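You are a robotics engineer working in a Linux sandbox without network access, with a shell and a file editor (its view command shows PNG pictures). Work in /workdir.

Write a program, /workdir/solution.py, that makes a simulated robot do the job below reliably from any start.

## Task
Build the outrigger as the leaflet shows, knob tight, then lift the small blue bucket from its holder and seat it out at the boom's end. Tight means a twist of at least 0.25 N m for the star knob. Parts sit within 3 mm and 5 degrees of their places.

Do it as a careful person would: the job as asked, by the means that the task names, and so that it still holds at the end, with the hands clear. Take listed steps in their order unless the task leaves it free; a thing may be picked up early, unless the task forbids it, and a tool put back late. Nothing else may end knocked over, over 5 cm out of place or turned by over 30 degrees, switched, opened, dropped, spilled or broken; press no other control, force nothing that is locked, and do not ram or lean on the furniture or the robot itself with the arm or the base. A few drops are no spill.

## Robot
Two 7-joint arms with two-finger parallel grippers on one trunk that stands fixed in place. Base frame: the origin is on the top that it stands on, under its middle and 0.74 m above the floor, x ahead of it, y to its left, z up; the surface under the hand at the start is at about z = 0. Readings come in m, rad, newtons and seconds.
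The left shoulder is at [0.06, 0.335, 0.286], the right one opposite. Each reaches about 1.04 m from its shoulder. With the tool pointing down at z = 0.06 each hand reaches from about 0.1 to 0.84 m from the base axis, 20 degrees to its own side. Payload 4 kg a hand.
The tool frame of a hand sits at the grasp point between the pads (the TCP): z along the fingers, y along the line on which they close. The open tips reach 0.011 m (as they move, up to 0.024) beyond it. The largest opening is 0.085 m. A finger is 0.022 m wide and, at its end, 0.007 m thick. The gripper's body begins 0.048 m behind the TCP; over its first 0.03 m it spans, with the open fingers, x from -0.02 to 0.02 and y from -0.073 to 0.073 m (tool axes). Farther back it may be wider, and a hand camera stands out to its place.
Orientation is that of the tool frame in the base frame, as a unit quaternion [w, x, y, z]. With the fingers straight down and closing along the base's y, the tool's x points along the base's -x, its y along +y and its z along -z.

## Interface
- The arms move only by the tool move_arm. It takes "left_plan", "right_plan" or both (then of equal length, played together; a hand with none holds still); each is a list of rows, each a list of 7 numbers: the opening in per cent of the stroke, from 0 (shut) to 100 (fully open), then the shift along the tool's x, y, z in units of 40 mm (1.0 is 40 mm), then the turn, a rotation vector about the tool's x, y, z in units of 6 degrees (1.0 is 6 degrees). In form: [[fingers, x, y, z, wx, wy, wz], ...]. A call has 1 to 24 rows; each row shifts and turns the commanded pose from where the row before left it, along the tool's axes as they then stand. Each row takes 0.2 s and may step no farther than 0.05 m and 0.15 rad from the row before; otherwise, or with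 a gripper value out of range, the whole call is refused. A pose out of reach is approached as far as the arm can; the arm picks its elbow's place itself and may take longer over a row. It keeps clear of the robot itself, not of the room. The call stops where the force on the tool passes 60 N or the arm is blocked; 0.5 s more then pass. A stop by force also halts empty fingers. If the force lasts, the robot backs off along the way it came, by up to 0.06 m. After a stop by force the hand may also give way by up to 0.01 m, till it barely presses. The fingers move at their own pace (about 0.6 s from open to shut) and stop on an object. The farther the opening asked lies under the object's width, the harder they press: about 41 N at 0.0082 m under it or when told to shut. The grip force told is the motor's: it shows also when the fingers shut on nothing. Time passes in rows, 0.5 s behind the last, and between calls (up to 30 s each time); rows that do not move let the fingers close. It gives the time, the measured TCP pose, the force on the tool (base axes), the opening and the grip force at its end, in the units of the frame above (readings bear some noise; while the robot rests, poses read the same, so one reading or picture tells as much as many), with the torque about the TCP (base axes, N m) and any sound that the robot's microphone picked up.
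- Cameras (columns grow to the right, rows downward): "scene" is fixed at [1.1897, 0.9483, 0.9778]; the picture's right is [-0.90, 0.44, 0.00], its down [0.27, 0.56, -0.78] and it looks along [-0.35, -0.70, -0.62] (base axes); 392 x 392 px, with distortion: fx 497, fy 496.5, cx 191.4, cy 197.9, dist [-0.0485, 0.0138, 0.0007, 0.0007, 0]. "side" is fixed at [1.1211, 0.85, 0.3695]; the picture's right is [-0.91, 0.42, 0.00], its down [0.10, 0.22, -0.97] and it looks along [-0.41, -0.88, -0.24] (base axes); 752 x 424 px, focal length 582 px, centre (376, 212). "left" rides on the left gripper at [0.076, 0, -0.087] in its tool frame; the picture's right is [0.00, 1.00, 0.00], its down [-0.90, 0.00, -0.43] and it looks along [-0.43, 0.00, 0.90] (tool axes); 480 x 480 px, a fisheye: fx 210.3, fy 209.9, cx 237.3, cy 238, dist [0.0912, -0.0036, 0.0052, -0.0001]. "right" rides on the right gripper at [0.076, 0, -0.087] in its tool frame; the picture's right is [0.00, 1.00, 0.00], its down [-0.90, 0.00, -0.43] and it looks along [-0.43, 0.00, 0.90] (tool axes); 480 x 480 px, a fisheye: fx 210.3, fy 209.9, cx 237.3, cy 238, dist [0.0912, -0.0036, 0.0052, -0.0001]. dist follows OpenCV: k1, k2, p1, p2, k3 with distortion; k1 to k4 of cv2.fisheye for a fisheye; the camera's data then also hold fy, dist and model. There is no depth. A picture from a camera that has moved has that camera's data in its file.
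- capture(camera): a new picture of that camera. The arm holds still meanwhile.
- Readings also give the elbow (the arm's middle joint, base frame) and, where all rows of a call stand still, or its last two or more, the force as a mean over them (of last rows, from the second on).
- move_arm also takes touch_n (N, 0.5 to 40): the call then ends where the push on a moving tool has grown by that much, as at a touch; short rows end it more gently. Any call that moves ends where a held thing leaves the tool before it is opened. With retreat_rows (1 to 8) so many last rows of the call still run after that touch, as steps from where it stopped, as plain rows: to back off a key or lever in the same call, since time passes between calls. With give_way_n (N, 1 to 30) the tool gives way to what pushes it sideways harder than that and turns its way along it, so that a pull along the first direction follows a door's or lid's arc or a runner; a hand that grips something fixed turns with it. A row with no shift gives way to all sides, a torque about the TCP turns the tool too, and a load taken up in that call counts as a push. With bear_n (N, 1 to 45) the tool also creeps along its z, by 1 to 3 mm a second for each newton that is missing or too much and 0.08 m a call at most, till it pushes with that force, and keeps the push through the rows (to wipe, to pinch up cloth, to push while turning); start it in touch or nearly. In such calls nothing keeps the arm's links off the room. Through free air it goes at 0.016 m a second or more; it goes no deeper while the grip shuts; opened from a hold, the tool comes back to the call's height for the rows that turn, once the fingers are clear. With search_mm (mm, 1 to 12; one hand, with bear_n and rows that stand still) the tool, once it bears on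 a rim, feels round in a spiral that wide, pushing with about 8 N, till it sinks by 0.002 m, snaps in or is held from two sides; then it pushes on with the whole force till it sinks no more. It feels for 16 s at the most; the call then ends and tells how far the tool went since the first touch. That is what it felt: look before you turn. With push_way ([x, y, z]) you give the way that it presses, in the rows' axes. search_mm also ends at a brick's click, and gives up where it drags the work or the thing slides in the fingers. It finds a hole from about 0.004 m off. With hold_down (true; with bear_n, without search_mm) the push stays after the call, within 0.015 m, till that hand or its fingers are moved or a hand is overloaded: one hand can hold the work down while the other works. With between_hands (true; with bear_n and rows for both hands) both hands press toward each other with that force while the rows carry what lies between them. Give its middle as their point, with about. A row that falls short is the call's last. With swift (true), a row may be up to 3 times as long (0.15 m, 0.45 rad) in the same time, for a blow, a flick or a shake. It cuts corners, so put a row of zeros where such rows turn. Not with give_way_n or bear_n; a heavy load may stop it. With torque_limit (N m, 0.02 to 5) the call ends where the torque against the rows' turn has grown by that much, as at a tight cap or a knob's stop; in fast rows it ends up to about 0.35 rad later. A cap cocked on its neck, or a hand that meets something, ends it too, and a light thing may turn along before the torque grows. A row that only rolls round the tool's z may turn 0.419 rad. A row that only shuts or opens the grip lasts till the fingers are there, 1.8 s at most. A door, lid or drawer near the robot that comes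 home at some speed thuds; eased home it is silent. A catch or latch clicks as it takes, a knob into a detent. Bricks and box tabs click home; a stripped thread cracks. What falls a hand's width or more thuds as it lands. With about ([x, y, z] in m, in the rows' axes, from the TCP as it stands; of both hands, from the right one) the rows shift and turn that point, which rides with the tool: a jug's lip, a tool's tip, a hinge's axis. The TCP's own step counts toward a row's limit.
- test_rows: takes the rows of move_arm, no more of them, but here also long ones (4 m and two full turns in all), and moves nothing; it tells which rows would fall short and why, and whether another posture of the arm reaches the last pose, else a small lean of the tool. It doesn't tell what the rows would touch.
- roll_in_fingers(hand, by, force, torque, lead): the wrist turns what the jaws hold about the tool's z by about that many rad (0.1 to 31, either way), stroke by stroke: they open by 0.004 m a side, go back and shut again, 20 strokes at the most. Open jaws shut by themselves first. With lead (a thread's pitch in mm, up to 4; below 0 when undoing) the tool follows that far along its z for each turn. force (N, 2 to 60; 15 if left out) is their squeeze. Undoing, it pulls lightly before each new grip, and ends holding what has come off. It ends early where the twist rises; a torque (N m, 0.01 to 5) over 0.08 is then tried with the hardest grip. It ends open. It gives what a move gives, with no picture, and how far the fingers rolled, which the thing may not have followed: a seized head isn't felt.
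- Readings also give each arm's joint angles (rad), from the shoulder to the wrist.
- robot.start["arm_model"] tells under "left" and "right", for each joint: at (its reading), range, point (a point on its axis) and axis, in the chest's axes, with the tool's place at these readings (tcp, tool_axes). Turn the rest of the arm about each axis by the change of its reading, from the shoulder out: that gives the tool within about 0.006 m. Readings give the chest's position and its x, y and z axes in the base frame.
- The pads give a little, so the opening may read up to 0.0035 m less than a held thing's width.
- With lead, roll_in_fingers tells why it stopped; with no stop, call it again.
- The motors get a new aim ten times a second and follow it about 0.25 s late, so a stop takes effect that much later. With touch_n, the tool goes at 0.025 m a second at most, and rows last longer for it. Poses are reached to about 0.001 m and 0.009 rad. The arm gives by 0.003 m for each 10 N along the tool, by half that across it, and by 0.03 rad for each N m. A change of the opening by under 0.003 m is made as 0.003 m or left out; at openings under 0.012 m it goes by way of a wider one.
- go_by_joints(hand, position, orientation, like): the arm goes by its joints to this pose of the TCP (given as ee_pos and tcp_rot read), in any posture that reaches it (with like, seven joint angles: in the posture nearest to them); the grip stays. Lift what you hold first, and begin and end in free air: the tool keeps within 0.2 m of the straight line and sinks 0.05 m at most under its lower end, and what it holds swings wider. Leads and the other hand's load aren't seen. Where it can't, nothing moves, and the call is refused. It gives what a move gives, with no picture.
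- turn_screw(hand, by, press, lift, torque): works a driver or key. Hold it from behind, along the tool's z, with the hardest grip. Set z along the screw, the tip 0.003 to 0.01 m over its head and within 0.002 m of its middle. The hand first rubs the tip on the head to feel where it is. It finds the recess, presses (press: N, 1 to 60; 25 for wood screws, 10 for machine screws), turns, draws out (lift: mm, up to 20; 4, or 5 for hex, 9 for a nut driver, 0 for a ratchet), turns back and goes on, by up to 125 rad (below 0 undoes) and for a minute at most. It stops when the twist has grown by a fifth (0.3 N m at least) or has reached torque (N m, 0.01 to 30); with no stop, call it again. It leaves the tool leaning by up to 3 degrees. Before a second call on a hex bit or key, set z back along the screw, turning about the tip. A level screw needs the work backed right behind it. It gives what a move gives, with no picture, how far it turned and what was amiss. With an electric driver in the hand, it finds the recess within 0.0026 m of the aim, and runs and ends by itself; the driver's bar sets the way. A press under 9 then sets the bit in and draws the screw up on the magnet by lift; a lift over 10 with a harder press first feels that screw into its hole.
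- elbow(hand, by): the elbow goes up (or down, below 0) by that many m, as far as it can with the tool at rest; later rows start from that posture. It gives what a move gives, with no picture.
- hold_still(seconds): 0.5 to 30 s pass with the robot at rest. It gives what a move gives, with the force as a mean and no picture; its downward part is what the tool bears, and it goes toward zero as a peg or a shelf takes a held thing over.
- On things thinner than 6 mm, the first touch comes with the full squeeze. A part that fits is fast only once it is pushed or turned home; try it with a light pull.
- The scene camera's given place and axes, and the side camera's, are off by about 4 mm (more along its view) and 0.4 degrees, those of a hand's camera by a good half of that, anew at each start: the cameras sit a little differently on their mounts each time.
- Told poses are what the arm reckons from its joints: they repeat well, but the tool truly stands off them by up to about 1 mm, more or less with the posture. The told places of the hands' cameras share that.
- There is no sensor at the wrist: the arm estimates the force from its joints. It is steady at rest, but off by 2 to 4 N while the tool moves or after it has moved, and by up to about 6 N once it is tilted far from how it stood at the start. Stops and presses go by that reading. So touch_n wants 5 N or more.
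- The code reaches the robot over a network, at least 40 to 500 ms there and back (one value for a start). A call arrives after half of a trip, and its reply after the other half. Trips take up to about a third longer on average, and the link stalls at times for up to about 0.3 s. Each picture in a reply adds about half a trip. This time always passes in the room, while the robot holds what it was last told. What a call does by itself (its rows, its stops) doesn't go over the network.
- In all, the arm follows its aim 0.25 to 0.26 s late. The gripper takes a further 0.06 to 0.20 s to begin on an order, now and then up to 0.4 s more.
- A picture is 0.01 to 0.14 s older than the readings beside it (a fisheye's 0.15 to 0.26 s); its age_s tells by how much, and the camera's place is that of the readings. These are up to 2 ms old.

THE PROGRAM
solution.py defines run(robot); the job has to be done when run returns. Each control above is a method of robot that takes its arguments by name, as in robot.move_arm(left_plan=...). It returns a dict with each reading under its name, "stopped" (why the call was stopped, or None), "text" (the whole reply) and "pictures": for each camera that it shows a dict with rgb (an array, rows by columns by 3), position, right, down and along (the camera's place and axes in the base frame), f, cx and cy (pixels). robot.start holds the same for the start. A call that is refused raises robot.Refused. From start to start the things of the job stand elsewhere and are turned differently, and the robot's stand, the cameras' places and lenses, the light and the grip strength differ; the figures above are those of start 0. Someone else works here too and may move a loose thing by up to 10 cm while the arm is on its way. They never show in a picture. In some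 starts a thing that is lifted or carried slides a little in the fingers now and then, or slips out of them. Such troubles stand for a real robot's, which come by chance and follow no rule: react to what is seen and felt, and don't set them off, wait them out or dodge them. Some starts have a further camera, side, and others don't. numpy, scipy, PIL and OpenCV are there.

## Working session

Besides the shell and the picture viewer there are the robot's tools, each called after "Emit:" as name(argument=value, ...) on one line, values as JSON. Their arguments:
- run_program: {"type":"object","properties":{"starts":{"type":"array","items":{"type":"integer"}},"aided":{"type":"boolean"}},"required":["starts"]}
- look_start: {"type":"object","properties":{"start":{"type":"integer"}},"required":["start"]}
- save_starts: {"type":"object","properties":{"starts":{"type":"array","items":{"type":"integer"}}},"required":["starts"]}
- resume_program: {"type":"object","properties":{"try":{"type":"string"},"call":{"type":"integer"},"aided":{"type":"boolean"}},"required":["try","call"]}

Start 0 reads:
t: 0.0
left_ee_pos: [0.4241, 0.1785, 0.3707]
left_tcp_rot: [0.0, -0.001, 1.0, 0.0]
left_force: [0.0, 0.0, 0.0]
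left_moment: [0.0, 0.0, 0.0]
left_gripper_width: 0.0853
left_grip_force: 0.1
left_joint angles: [0.009, 0.229, -0.499, 1.422, 0.108, 1.518, 2.637]
left_elbow: [0.152, 0.335, 0.6961]
right_ee_pos: [0.4985, -0.2162, 0.3019]
right_tcp_rot: [0.001, -0.001, 1.0, 0.0]
right_force: [0.0, 0.0, 0.0]
right_moment: [0.0, 0.0, 0.0]
right_gripper_width: 0.0853
right_grip_force: 0.1
right_joint angles: [-0.358, 0.539, -1.023, 1.414, 0.459, 1.438, 2.484]
right_elbow: [0.2551, -0.4121, 0.65]
chest position: [-0.0002, 0.0001, 0.2858]
chest axes: [[1.0, 0.0, 0.0], [0.0, 1.0, 0.0], [0.0, 0.0, 1.0]]
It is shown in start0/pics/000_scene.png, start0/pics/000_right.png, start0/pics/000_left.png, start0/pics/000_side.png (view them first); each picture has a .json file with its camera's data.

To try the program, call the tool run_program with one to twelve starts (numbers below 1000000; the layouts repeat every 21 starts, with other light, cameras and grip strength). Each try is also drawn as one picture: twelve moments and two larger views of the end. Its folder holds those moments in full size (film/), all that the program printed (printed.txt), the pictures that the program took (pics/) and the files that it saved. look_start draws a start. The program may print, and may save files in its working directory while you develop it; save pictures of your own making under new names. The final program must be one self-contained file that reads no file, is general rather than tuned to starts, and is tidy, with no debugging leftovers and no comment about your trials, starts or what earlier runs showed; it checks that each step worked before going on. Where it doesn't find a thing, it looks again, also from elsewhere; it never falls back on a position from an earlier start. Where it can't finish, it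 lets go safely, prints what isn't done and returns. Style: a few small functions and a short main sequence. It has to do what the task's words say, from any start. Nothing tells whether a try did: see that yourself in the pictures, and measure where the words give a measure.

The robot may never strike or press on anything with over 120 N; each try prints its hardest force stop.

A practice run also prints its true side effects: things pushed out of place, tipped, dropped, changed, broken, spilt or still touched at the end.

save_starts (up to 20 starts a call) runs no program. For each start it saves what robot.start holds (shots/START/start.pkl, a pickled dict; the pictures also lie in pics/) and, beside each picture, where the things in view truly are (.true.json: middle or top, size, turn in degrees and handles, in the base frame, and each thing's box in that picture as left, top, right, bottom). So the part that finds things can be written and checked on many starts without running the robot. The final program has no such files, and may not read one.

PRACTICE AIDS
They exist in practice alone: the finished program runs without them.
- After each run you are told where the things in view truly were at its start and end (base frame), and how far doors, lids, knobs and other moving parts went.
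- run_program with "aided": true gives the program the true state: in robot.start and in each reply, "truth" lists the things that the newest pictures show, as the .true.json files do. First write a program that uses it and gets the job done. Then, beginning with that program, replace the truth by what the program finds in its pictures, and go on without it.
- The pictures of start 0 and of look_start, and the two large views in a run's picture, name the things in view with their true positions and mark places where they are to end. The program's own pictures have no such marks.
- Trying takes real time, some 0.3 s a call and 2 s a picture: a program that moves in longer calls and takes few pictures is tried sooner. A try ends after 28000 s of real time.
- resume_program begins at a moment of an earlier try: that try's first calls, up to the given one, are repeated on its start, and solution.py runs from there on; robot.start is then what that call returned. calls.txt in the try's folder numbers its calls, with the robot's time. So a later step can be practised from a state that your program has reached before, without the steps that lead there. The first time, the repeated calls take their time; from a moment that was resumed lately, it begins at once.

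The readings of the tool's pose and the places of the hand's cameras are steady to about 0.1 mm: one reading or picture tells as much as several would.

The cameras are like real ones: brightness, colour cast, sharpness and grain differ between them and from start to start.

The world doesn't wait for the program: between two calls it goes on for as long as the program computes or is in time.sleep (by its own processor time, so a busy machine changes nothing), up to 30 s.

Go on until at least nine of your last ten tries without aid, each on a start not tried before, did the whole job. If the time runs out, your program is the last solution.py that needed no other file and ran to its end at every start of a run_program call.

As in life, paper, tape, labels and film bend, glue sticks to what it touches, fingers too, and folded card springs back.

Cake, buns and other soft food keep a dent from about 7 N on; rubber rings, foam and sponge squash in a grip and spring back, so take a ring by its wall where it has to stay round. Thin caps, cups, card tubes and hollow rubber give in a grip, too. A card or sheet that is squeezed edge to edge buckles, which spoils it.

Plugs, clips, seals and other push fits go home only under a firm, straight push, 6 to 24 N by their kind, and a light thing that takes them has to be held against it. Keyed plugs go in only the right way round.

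```bash
cd /workdir; ls -laR . | head -50; for f in start0/pics/*.json; do echo $f; cat $f; echo; done; nproc; free -g; python3 -c "import cv2, numpy, scipy, sys; print(cv2.__version__, numpy.__version__, scipy.__version__, sys.version)"
```

```text
.:
total 16
drwxr-xr-x  4 agent agent 4096 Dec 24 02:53 .
drwxr-xr-x 22 root  root  4096 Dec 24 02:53 ..
drwxr-xr-x  2 agent agent 4096 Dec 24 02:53 pics
drwxr-xr-x  3 agent agent 4096 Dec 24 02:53 start0

./pics:
total 8
drwxr-xr-x 2 agent agent 4096 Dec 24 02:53 .
drwxr-xr-x 4 agent agent 4096 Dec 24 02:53 ..

./start0:
total 12
drwxr-xr-x 3 agent agent 4096 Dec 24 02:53 .
drwxr-xr-x 4 agent agent 4096 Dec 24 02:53 ..
drwxr-xr-x 2 agent agent 4096 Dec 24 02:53 pics

./start0/pics:
total 1288
drwxr-xr-x 2 agent agent   4096 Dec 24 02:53 .
drwxr-xr-x 3 agent agent   4096 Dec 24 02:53 ..
-rw-r--r-- 1 agent agent    272 Jan  1  1970 000_left.json
-rw-r--r-- 1 agent agent 316363 Jan  1  1970 000_left.png
-rw-r--r-- 1 agent agent    272 Jan  1  1970 000_right.json
-rw-r--r-- 1 agent agent 335650 Jan  1  1970 000_right.png
-rw-r--r-- 1 agent agent    276 Jan  1  1970 000_scene.json
-rw-r--r-- 1 agent agent 231797 Jan  1  1970 000_scene.png
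-rw-r--r-- 1 agent agent    195 Jan  1  1970 000_side.json
-rw-r--r-- 1 agent agent 405224 Jan  1  1970 000_side.png
start0/pics/000_left.json
{"position": [0.3492, 0.1788, 0.4574], "right": [-0.0014, 1.0, 0.0012], "down": [0.9022, 0.0008, 0.4312], "along": [0.4312, 0.0017, -0.9022], "f": 210.3, "cx": 237.3, "cy": 238.0, "fy": 209.9, "dist": [0.0912, -0.0036, 0.0052, -0.0001], "model": "fisheye", "age_s": 0.166}
start0/pics/000_right.json
{"position": [0.4225, -0.217, 0.3888], "right": [-0.0011, 1.0, 0.0014], "down": [0.9017, 0.0004, 0.4323], "along": [0.4323, 0.0017, -0.9017], "f": 210.3, "cx": 237.3, "cy": 238.0, "fy": 209.9, "dist": [0.0912, -0.0036, 0.0052, -0.0001], "model": "fisheye", "age_s": 0.231}
start0/pics/000_scene.json
{"position": [1.1897, 0.9483, 0.9778], "right": [-0.8976, 0.4408, 0.0], "down": [0.2738, 0.5575, -0.7837], "along": [-0.3455, -0.7034, -0.6212], "f": 497.0, "cx": 191.4, "cy": 197.9, "fy": 496.5, "dist": [-0.0485, 0.0138, 0.0007, 0.0007, 0], "model": "radial", "age_s": 0.109}
start0/pics/000_side.json
{"position": [1.1211, 0.85, 0.3695], "right": [-0.9071, 0.421, 0.0], "down": [0.1009, 0.2174, -0.9709], "along": [-0.4087, -0.8806, -0.2397], "f": 582.5, "cx": 376.0, "cy": 212.0, "age_s": 0.113}
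2
               total        used        free      shared  buff/cache   available
Mem:               3           0           3           0           0           3
Swap:              0           0           0
4.12.0 2.3.5 1.16.1 3.13.15 (main, Aug  5 2026, 12:25:43) [GCC 15.3.0]
```

View /workdir/start0/pics/000_scene.png

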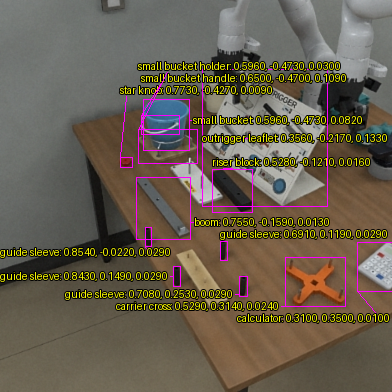

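View /workdir/start0/pics/000_right.png

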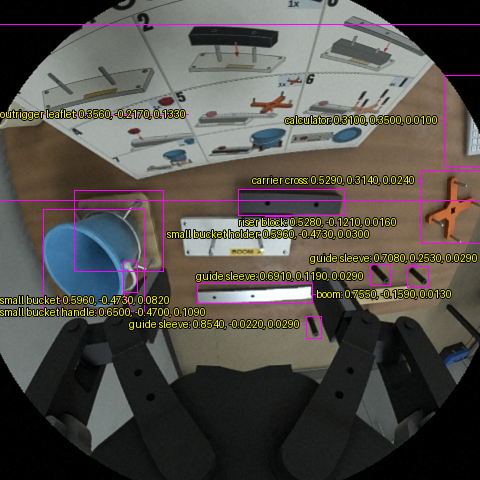

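View /workdir/start0/pics/000_left.png

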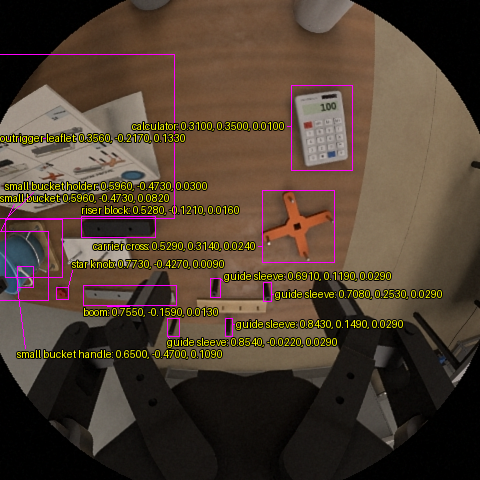

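View /workdir/start0/pics/000_side.png

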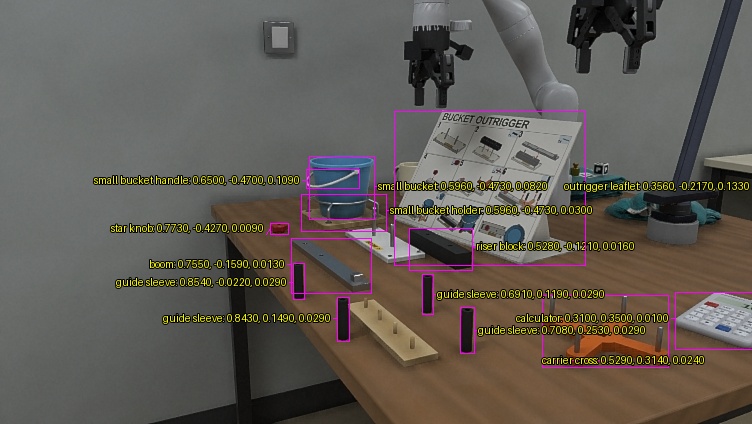

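Emit:
save_starts(starts=[0,1,2,3,4,5,6,7,8,9,10,11,12,13,14,15,16,17,18,19])

```text
shots/0: start.pkl, pics/000_scene.true.json, pics/000_right.true.json, pics/000_left.true.json, pics/000_side.true.json
shots/1: start.pkl, pics/000_scene.true.json, pics/000_right.true.json, pics/000_left.true.json, pics/000_side.true.json
shots/2: start.pkl, pics/000_scene.true.json, pics/000_right.true.json, pics/000_left.true.json, pics/000_side.true.json
shots/3: start.pkl, pics/000_scene.true.json, pics/000_right.true.json, pics/000_left.true.json, pics/000_side.true.json
shots/4: start.pkl, pics/000_scene.true.json, pics/000_right.true.json, pics/000_left.true.json, pics/000_side.true.json
shots/5: start.pkl, pics/000_scene.true.json, pics/000_right.true.json, pics/000_left.true.json, pics/000_side.true.json
shots/6: start.pkl, pics/000_scene.true.json, pics/000_right.true.json, pics/000_left.true.json, pics/000_side.true.json
shots/7: start.pkl, pics/000_scene.true.json, pics/000_right.true.json, pics/000_left.true.json, pics/000_side.true.json
shots/8: start.pkl, pics/000_scene.true.json, pics/000_right.true.json, pics/000_left.true.json, pics/000_side.true.json
shots/9: start.pkl, pics/000_scene.true.json, pics/000_right.true.json, pics/000_left.true.json, pics/000_side.true.json
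shots/10: start.pkl, pics/000_scene.true.json, pics/000_right.true.json, pics/000_left.true.json, pics/000_side.true.json
shots/11: start.pkl, pics/000_scene.true.json, pics/000_right.true.json, pics/000_left.true.json, pics/000_side.true.json
shots/12: start.pkl, pics/000_scene.true.json, pics/000_right.true.json, pics/000_left.true.json, pics/000_side.true.json
shots/13: start.pkl, pics/000_scene.true.json, pics/000_right.true.json, pics/000_left.true.json, pics/000_side.true.json
shots/14: start.pkl, pics/000_scene.true.json, pics/000_right.true.json, pics/000_left.true.json, pics/000_side.true.json
shots/15: start.pkl, pics/000_scene.true.json, pics/000_right.true.json, pics/000_left.true.json, pics/000_side.true.json
shots/16: start.pkl, pics/000_scene.true.json, pics/000_right.true.json, pics/000_left.true.json, pics/000_side.true.json
shots/17: start.pkl, pics/000_scene.true.json, pics/000_right.true.json, pics/000_left.true.json, pics/000_side.true.json
shots/18: start.pkl, pics/000_scene.true.json, pics/000_right.true.json, pics/000_left.true.json, pics/000_side.true.json
shots/19: start.pkl, pics/000_scene.true.json, pics/000_right.true.json, pics/000_left.true.json, pics/000_side.true.json
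```

```bash
cd /workdir; ls -la shots/0 shots/0/pics; cat shots/0/pics/000_side.true.json; echo; python3 -c "
import pickle
s=pickle.load(open('shots/0/start.pkl','rb'))
for k,v in s.items():
    if k=='pictures':
        for c,p in v.items(): print(c,{a:(b if a!='rgb' else b.shape) for a,b in p.items()})
    else: print(k,repr(v))
"
```

```text
shots/0:
total 2752
drwxr-xr-x  3 agent agent    4096 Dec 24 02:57 .
drwxr-xr-x 22 agent agent    4096 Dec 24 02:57 ..
drwxr-xr-x  2 agent agent    4096 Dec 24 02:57 pics
-rw-r--r--  1 agent agent 2805273 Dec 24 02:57 start.pkl

shots/0/pics:
total 1284
drwxr-xr-x 2 agent agent   4096 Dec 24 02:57 .
drwxr-xr-x 3 agent agent   4096 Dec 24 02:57 ..
-rw-r--r-- 1 agent agent    272 Jan  1  1970 000_left.json
-rw-r--r-- 1 agent agent 308274 Jan  1  1970 000_left.png
-rw-r--r-- 1 agent agent   2317 Jan  1  1970 000_left.true.json
-rw-r--r-- 1 agent agent    272 Jan  1  1970 000_right.json
-rw-r--r-- 1 agent agent 329947 Jan  1  1970 000_right.png
-rw-r--r-- 1 agent agent   2267 Jan  1  1970 000_right.true.json
-rw-r--r-- 1 agent agent    276 Jan  1  1970 000_scene.json
-rw-r--r-- 1 agent agent 221666 Jan  1  1970 000_scene.png
-rw-r--r-- 1 agent agent   2327 Jan  1  1970 000_scene.true.json
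-rw-r--r-- 1 agent agent    195 Jan  1  1970 000_side.json
-rw-r--r-- 1 agent agent 401796 Jan  1  1970 000_side.png
-rw-r--r-- 1 agent agent   2329 Jan  1  1970 000_side.true.json
{"time_s": 0.0, "things": [{"name": "riser block", "centre": [0.528, -0.121, 0.016], "size": [0.19, 0.036, 0.032], "yaw": 89.0, "tilt": 0, "foot_top_z": [0.0, 0.032], "box": [409, 228, 472, 270]}, {"name": "boom", "centre": [0.755, -0.159, 0.013], "size": [0.31, 0.034, 0.025], "yaw": 93.0, "tilt": 0, "foot_top_z": [0.0, 0.025], "box": [291, 238, 371, 293]}, {"name": "carrier cross", "centre": [0.529, 0.314, 0.024], "size": [0.17, 0.17, 0.048], "yaw": -159.0, "tilt": 0, "foot_top_z": [0.0, 0.048], "box": [542, 295, 668, 367]}, {"name": "small bucket", "centre": [0.596, -0.473, 0.082], "size": [0.162, 0.159, 0.136], "yaw": 93.0, "tilt": 0, "foot_top_z": [0.014, 0.15], "box": [309, 156, 374, 219]}, {"name": "guide sleeve", "centre": [0.854, -0.022, 0.029], "size": [0.016, 0.015, 0.058], "yaw": -43.0, "tilt": 0, "foot_top_z": [0.0, 0.058], "box": [293, 263, 304, 299]}, {"name": "guide sleeve", "centre": [0.843, 0.149, 0.029], "size": [0.016, 0.015, 0.058], "yaw": -10.0, "tilt": 0, "foot_top_z": [0.0, 0.058], "box": [337, 297, 349, 341]}, {"name": "guide sleeve", "centre": [0.691, 0.119, 0.029], "size": [0.016, 0.015, 0.058], "yaw": -63.0, "tilt": 0, "foot_top_z": [0.0, 0.058], "box": [422, 274, 433, 314]}, {"name": "guide sleeve", "centre": [0.708, 0.253, 0.029], "size": [0.016, 0.015, 0.058], "yaw": -96.0, "tilt": 0, "foot_top_z": [0.0, 0.058], "box": [460, 307, 474, 353]}, {"name": "star knob", "centre": [0.773, -0.427, 0.009], "size": [0.04, 0.04, 0.018], "yaw": -78.0, "tilt": 0, "foot_top_z": [0.0, 0.018], "box": [270, 223, 288, 234]}, {"name": "outrigger leaflet", "centre": [0.356, -0.217, 0.133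], "size": [0.42, 0.193, 0.265], "yaw": 99.0, "tilt": 0, "foot_top_z": [0.0, 0.265], "box": [394, 111, 585, 265]}, {"name": "small bucket handle", "centre": [0.65, -0.47, 0.109], "handles": [[0.682, -0.469, 0.094]], "moves": "turns", "axis": [0.04, -1.0, 0.0], "pivot": [0.596, -0.473, 0.134], "now": -25.0, "shut_open": [-25.0, 205.0], "box": [306, 169, 359, 188]}, {"name": "small bucket holder", "centre": [0.596, -0.473, 0.03], "size": [0.17, 0.17, 0.059], "yaw": 93.0, "tilt": 0, "foot_top_z": [0.0, 0.059], "box": [301, 194, 386, 231]}, {"name": "calculator", "centre": [0.31, 0.35, 0.01], "size": [0.1, 0.145, 0.02], "yaw": 104.0, "tilt": 0, "foot_top_z": [0.0, 0.02], "box": [675, 292, 752, 349]}]}
stopped None
text 't: 0.0\nleft_ee_pos: [0.4241, 0.1785, 0.3707]\nleft_tcp_rot: [0.0, -0.001, 1.0, 0.0]\nleft_force: [0.0, 0.0, 0.0]\nleft_moment: [0.0, 0.0, 0.0]\nleft_gripper_width: 0.0853\nleft_grip_force: 0.1\nleft_joint angles: [0.009, 0.229, -0.499, 1.422, 0.108, 1.518, 2.637]\nleft_elbow: [0.152, 0.335, 0.6961]\nright_ee_pos: [0.4985, -0.2162, 0.3019]\nright_tcp_rot: [0.001, -0.001, 1.0, 0.0]\nright_force: [0.0, 0.0, 0.0]\nright_moment: [0.0, 0.0, 0.0]\nright_gripper_width: 0.0853\nright_grip_force: 0.1\nright_joint angles: [-0.358, 0.539, -1.023, 1.414, 0.459, 1.438, 2.484]\nright_elbow: [0.2551, -0.4121, 0.65]\nchest position: [-0.0002, 0.0001, 0.2858]\nchest axes: [[1.0, 0.0, 0.0], [0.0, 1.0, 0.0], [0.0, 0.0, 1.0]]'
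t 0.0
left_ee_pos [0.4241, 0.1785, 0.3707]
left_tcp_rot [0.0, -0.001, 1.0, 0.0]
left_force [0.0, 0.0, 0.0]
left_moment [0.0, 0.0, 0.0]
left_gripper_width 0.0853
left_grip_force 0.1
left_joint angles [0.009, 0.229, -0.499, 1.422, 0.108, 1.518, 2.637]
left_elbow [0.152, 0.335, 0.6961]
right_ee_pos [0.4985, -0.2162, 0.3019]
right_tcp_rot [0.001, -0.001, 1.0, 0.0]
right_force [0.0, 0.0, 0.0]
right_moment [0.0, 0.0, 0.0]
right_gripper_width 0.0853
right_grip_force 0.1
right_joint angles [-0.358, 0.539, -1.023, 1.414, 0.459, 1.438, 2.484]
right_elbow [0.2551, -0.4121, 0.65]
chest position [-0.0002, 0.0001, 0.2858]
chest axes [[1.0, 0.0, 0.0], [0.0, 1.0, 0.0], [0.0, 0.0, 1.0]]
scene {'position': array([1.1897, 0.9483, 0.9778]), 'right': array([-0.8976,  0.4408,  0.    ]), 'down': array([ 0.2738,  0.5575, -0.7837]), 'along': array([-0.3455, -0.7034, -0.6212]), 'f': 497.0, 'cx': 191.4, 'cy': 197.9, 'fy': 496.5, 'dist': array([-0.0485,  0.0138,  0.0007,  0.0007,  0.    ]), 'model': 'radial', 'age_s': 0.109, 'rgb': (392, 392, 3)}
right {'position': array([ 0.4225, -0.217 ,  0.3888]), 'right': array([-0.0011,  1.    ,  0.0014]), 'down': array([9.017e-01, 4.000e-04, 4.323e-01]), 'along': array([ 0.4323,  0.0017, -0.9017]), 'f': 210.3, 'cx': 237.3, 'cy': 238.0, 'fy': 209.9, 'dist': array([ 0.0912, -0.0036,  0.0052, -0.0001]), 'model': 'fisheye', 'age_s': 0.231, 'rgb': (480, 480, 3)}
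left {'position': array([0.3492, 0.1788, 0.4574]), 'right': array([-0.0014,  1.    ,  0.0012]), 'down': array([9.022e-01, 8.000e-04, 4.312e-01]), 'along': array([ 0.4312,  0.0017, -0.9022]), 'f': 210.3, 'cx': 237.3, 'cy': 238.0, 'fy': 209.9, 'dist': array([ 0.0912, -0.0036,  0.0052, -0.0001]), 'model': 'fisheye', 'age_s': 0.166, 'rgb': (480, 480, 3)}
side {'position': array([1.1211, 0.85  , 0.3695]), 'right': array([-0.9071,  0.421 ,  0.    ]), 'down': array([ 0.1009,  0.2174, -0.9709]), 'along': array([-0.4087, -0.8806, -0.2397]), 'f': 582.5, 'cx': 376.0, 'cy': 212.0, 'age_s': 0.113, 'rgb': (424, 752, 3)}
arm_model {'left': {'at': [0.00873, 0.22829, -0.49829, 1.42297, 0.10873, 1.51844, 2.63807], 'range': [[-3.05433, 3.05433], [-2.19911, 2.19911], [-3.05433, 3.05433], [0.03491, 2.53073], [-3.05433, 3.05433], [-2.04204, 2.04204], [-3.05433, 3.05433]], 'point': [[0.06, 0.33, -0.1283], [0.06, 0.3354, 0.0], [0.1077, 0.3413, 0.205], [0.1523, 0.3353, 0.4106], [0.3317, 0.2296, 0.4002], [0.4244, 0.1786, 0.3946], [0.4242, 0.1785, 0.2271]], 'axis': [[0.0, 0.0, -1.0], [0.0087, 1.0, 0.0], [0.2263, -0.002, 0.9741], [0.4732, 0.8743, -0.1082], [0.8754, -0.4804, -0.0531], [0.4811, 0.8767, 0.0003], [-0.0005, 0.0006, -1.0]], 'slides': [False, False, False, False, False, False, False], 'tcp': [0.4241, 0.1786, 0.0851], 'tool_axes': [[-1.0, -0.0016, 0.0005], [-0.0016, 1.0, 0.0006], [-0.0005, 0.0006, -1.0]]}, 'right': {'at': [-0.35814, 0.53948, -1.02276, 1.41424, 0.45815, 1.43867, 2.48413], 'range': [[-3.05433, 3.05433], [-2.19911, 2.19911], [-3.05433, 3.05433], [0.03491, 2.53073], [-3.05433, 3.05433], [-2.04204, 2.04204], [-3.05433, 3.05433]], 'point': [[0.06, -0.33, -0.1283], [0.0581, -0.335, 0.0], [0.1571, -0.3789, 0.1805], [0.2551, -0.412, 0.3638], [0.4153, -0.2808, 0.3394], [0.4982, -0.2164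, 0.3256], [0.4983, -0.2161, 0.1581]], 'axis': [[0.0, 0.0, 1.0], [0.3505, 0.9365, 0.0], [-0.4811, 0.1801, -0.858], [-0.5033, 0.7446, 0.4385], [-0.784, -0.6068, 0.1306], [-0.6121, 0.7908, -0.0001], [-0.0009, -0.0006, 1.0]], 'slides': [False, False, False, False, False, False, False], 'tcp': [0.4984, -0.2161, 0.0161], 'tool_axes': [[-1.0, -0.0013, -0.0009], [-0.0013, 1.0, 0.0006], [0.0009, 0.0006, -1.0]]}}
```

```bash
cd /workdir; mkdir -p v; cat > mont.py <<'EOF'
import sys, cv2, numpy as np
def mont(files, cols, out, scale=1.0, labels=None):
    ims=[cv2.imread(f) if isinstance(f,str) else f for f in files]
    h=max(i.shape[0] for i in ims); w=max(i.shape[1] for i in ims)
    rows=(len(ims)+cols-1)//cols
    M=np.zeros((rows*h,cols*w,3),np.uint8)
    for k,i in enumerate(ims):
        i=i.copy()
        if i.ndim==2: i=cv2.cvtColor(i,cv2.COLOR_GRAY2BGR)
        if labels: cv2.putText(i,str(labels[k]),(5,18),0,0.6,(0,255,255),2)
        M[k//cols*h:k//cols*h+i.shape[0],k%cols*w:k%cols*w+i.shape[1]]=i
    if scale!=1: M=cv2.resize(M,None,fx=scale,fy=scale,interpolation=cv2.INTER_CUBIC if scale>1 else cv2.INTER_AREA)
    cv2.imwrite(out,M)
EOF
python3 -c "
from mont import *
mont([f'shots/{i}/pics/000_scene.png' for i in range(20)],5,'v/scenes.png',labels=list(range(20)))
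mont([f'shots/{i}/pics/000_side.png' for i in range(8)],2,'v/sides.png',labels=list(range(20)))
mont(['shots/0/pics/000_right.png'],1,'v/r0.png',scale=3)
"
```

```text
(no output)
```

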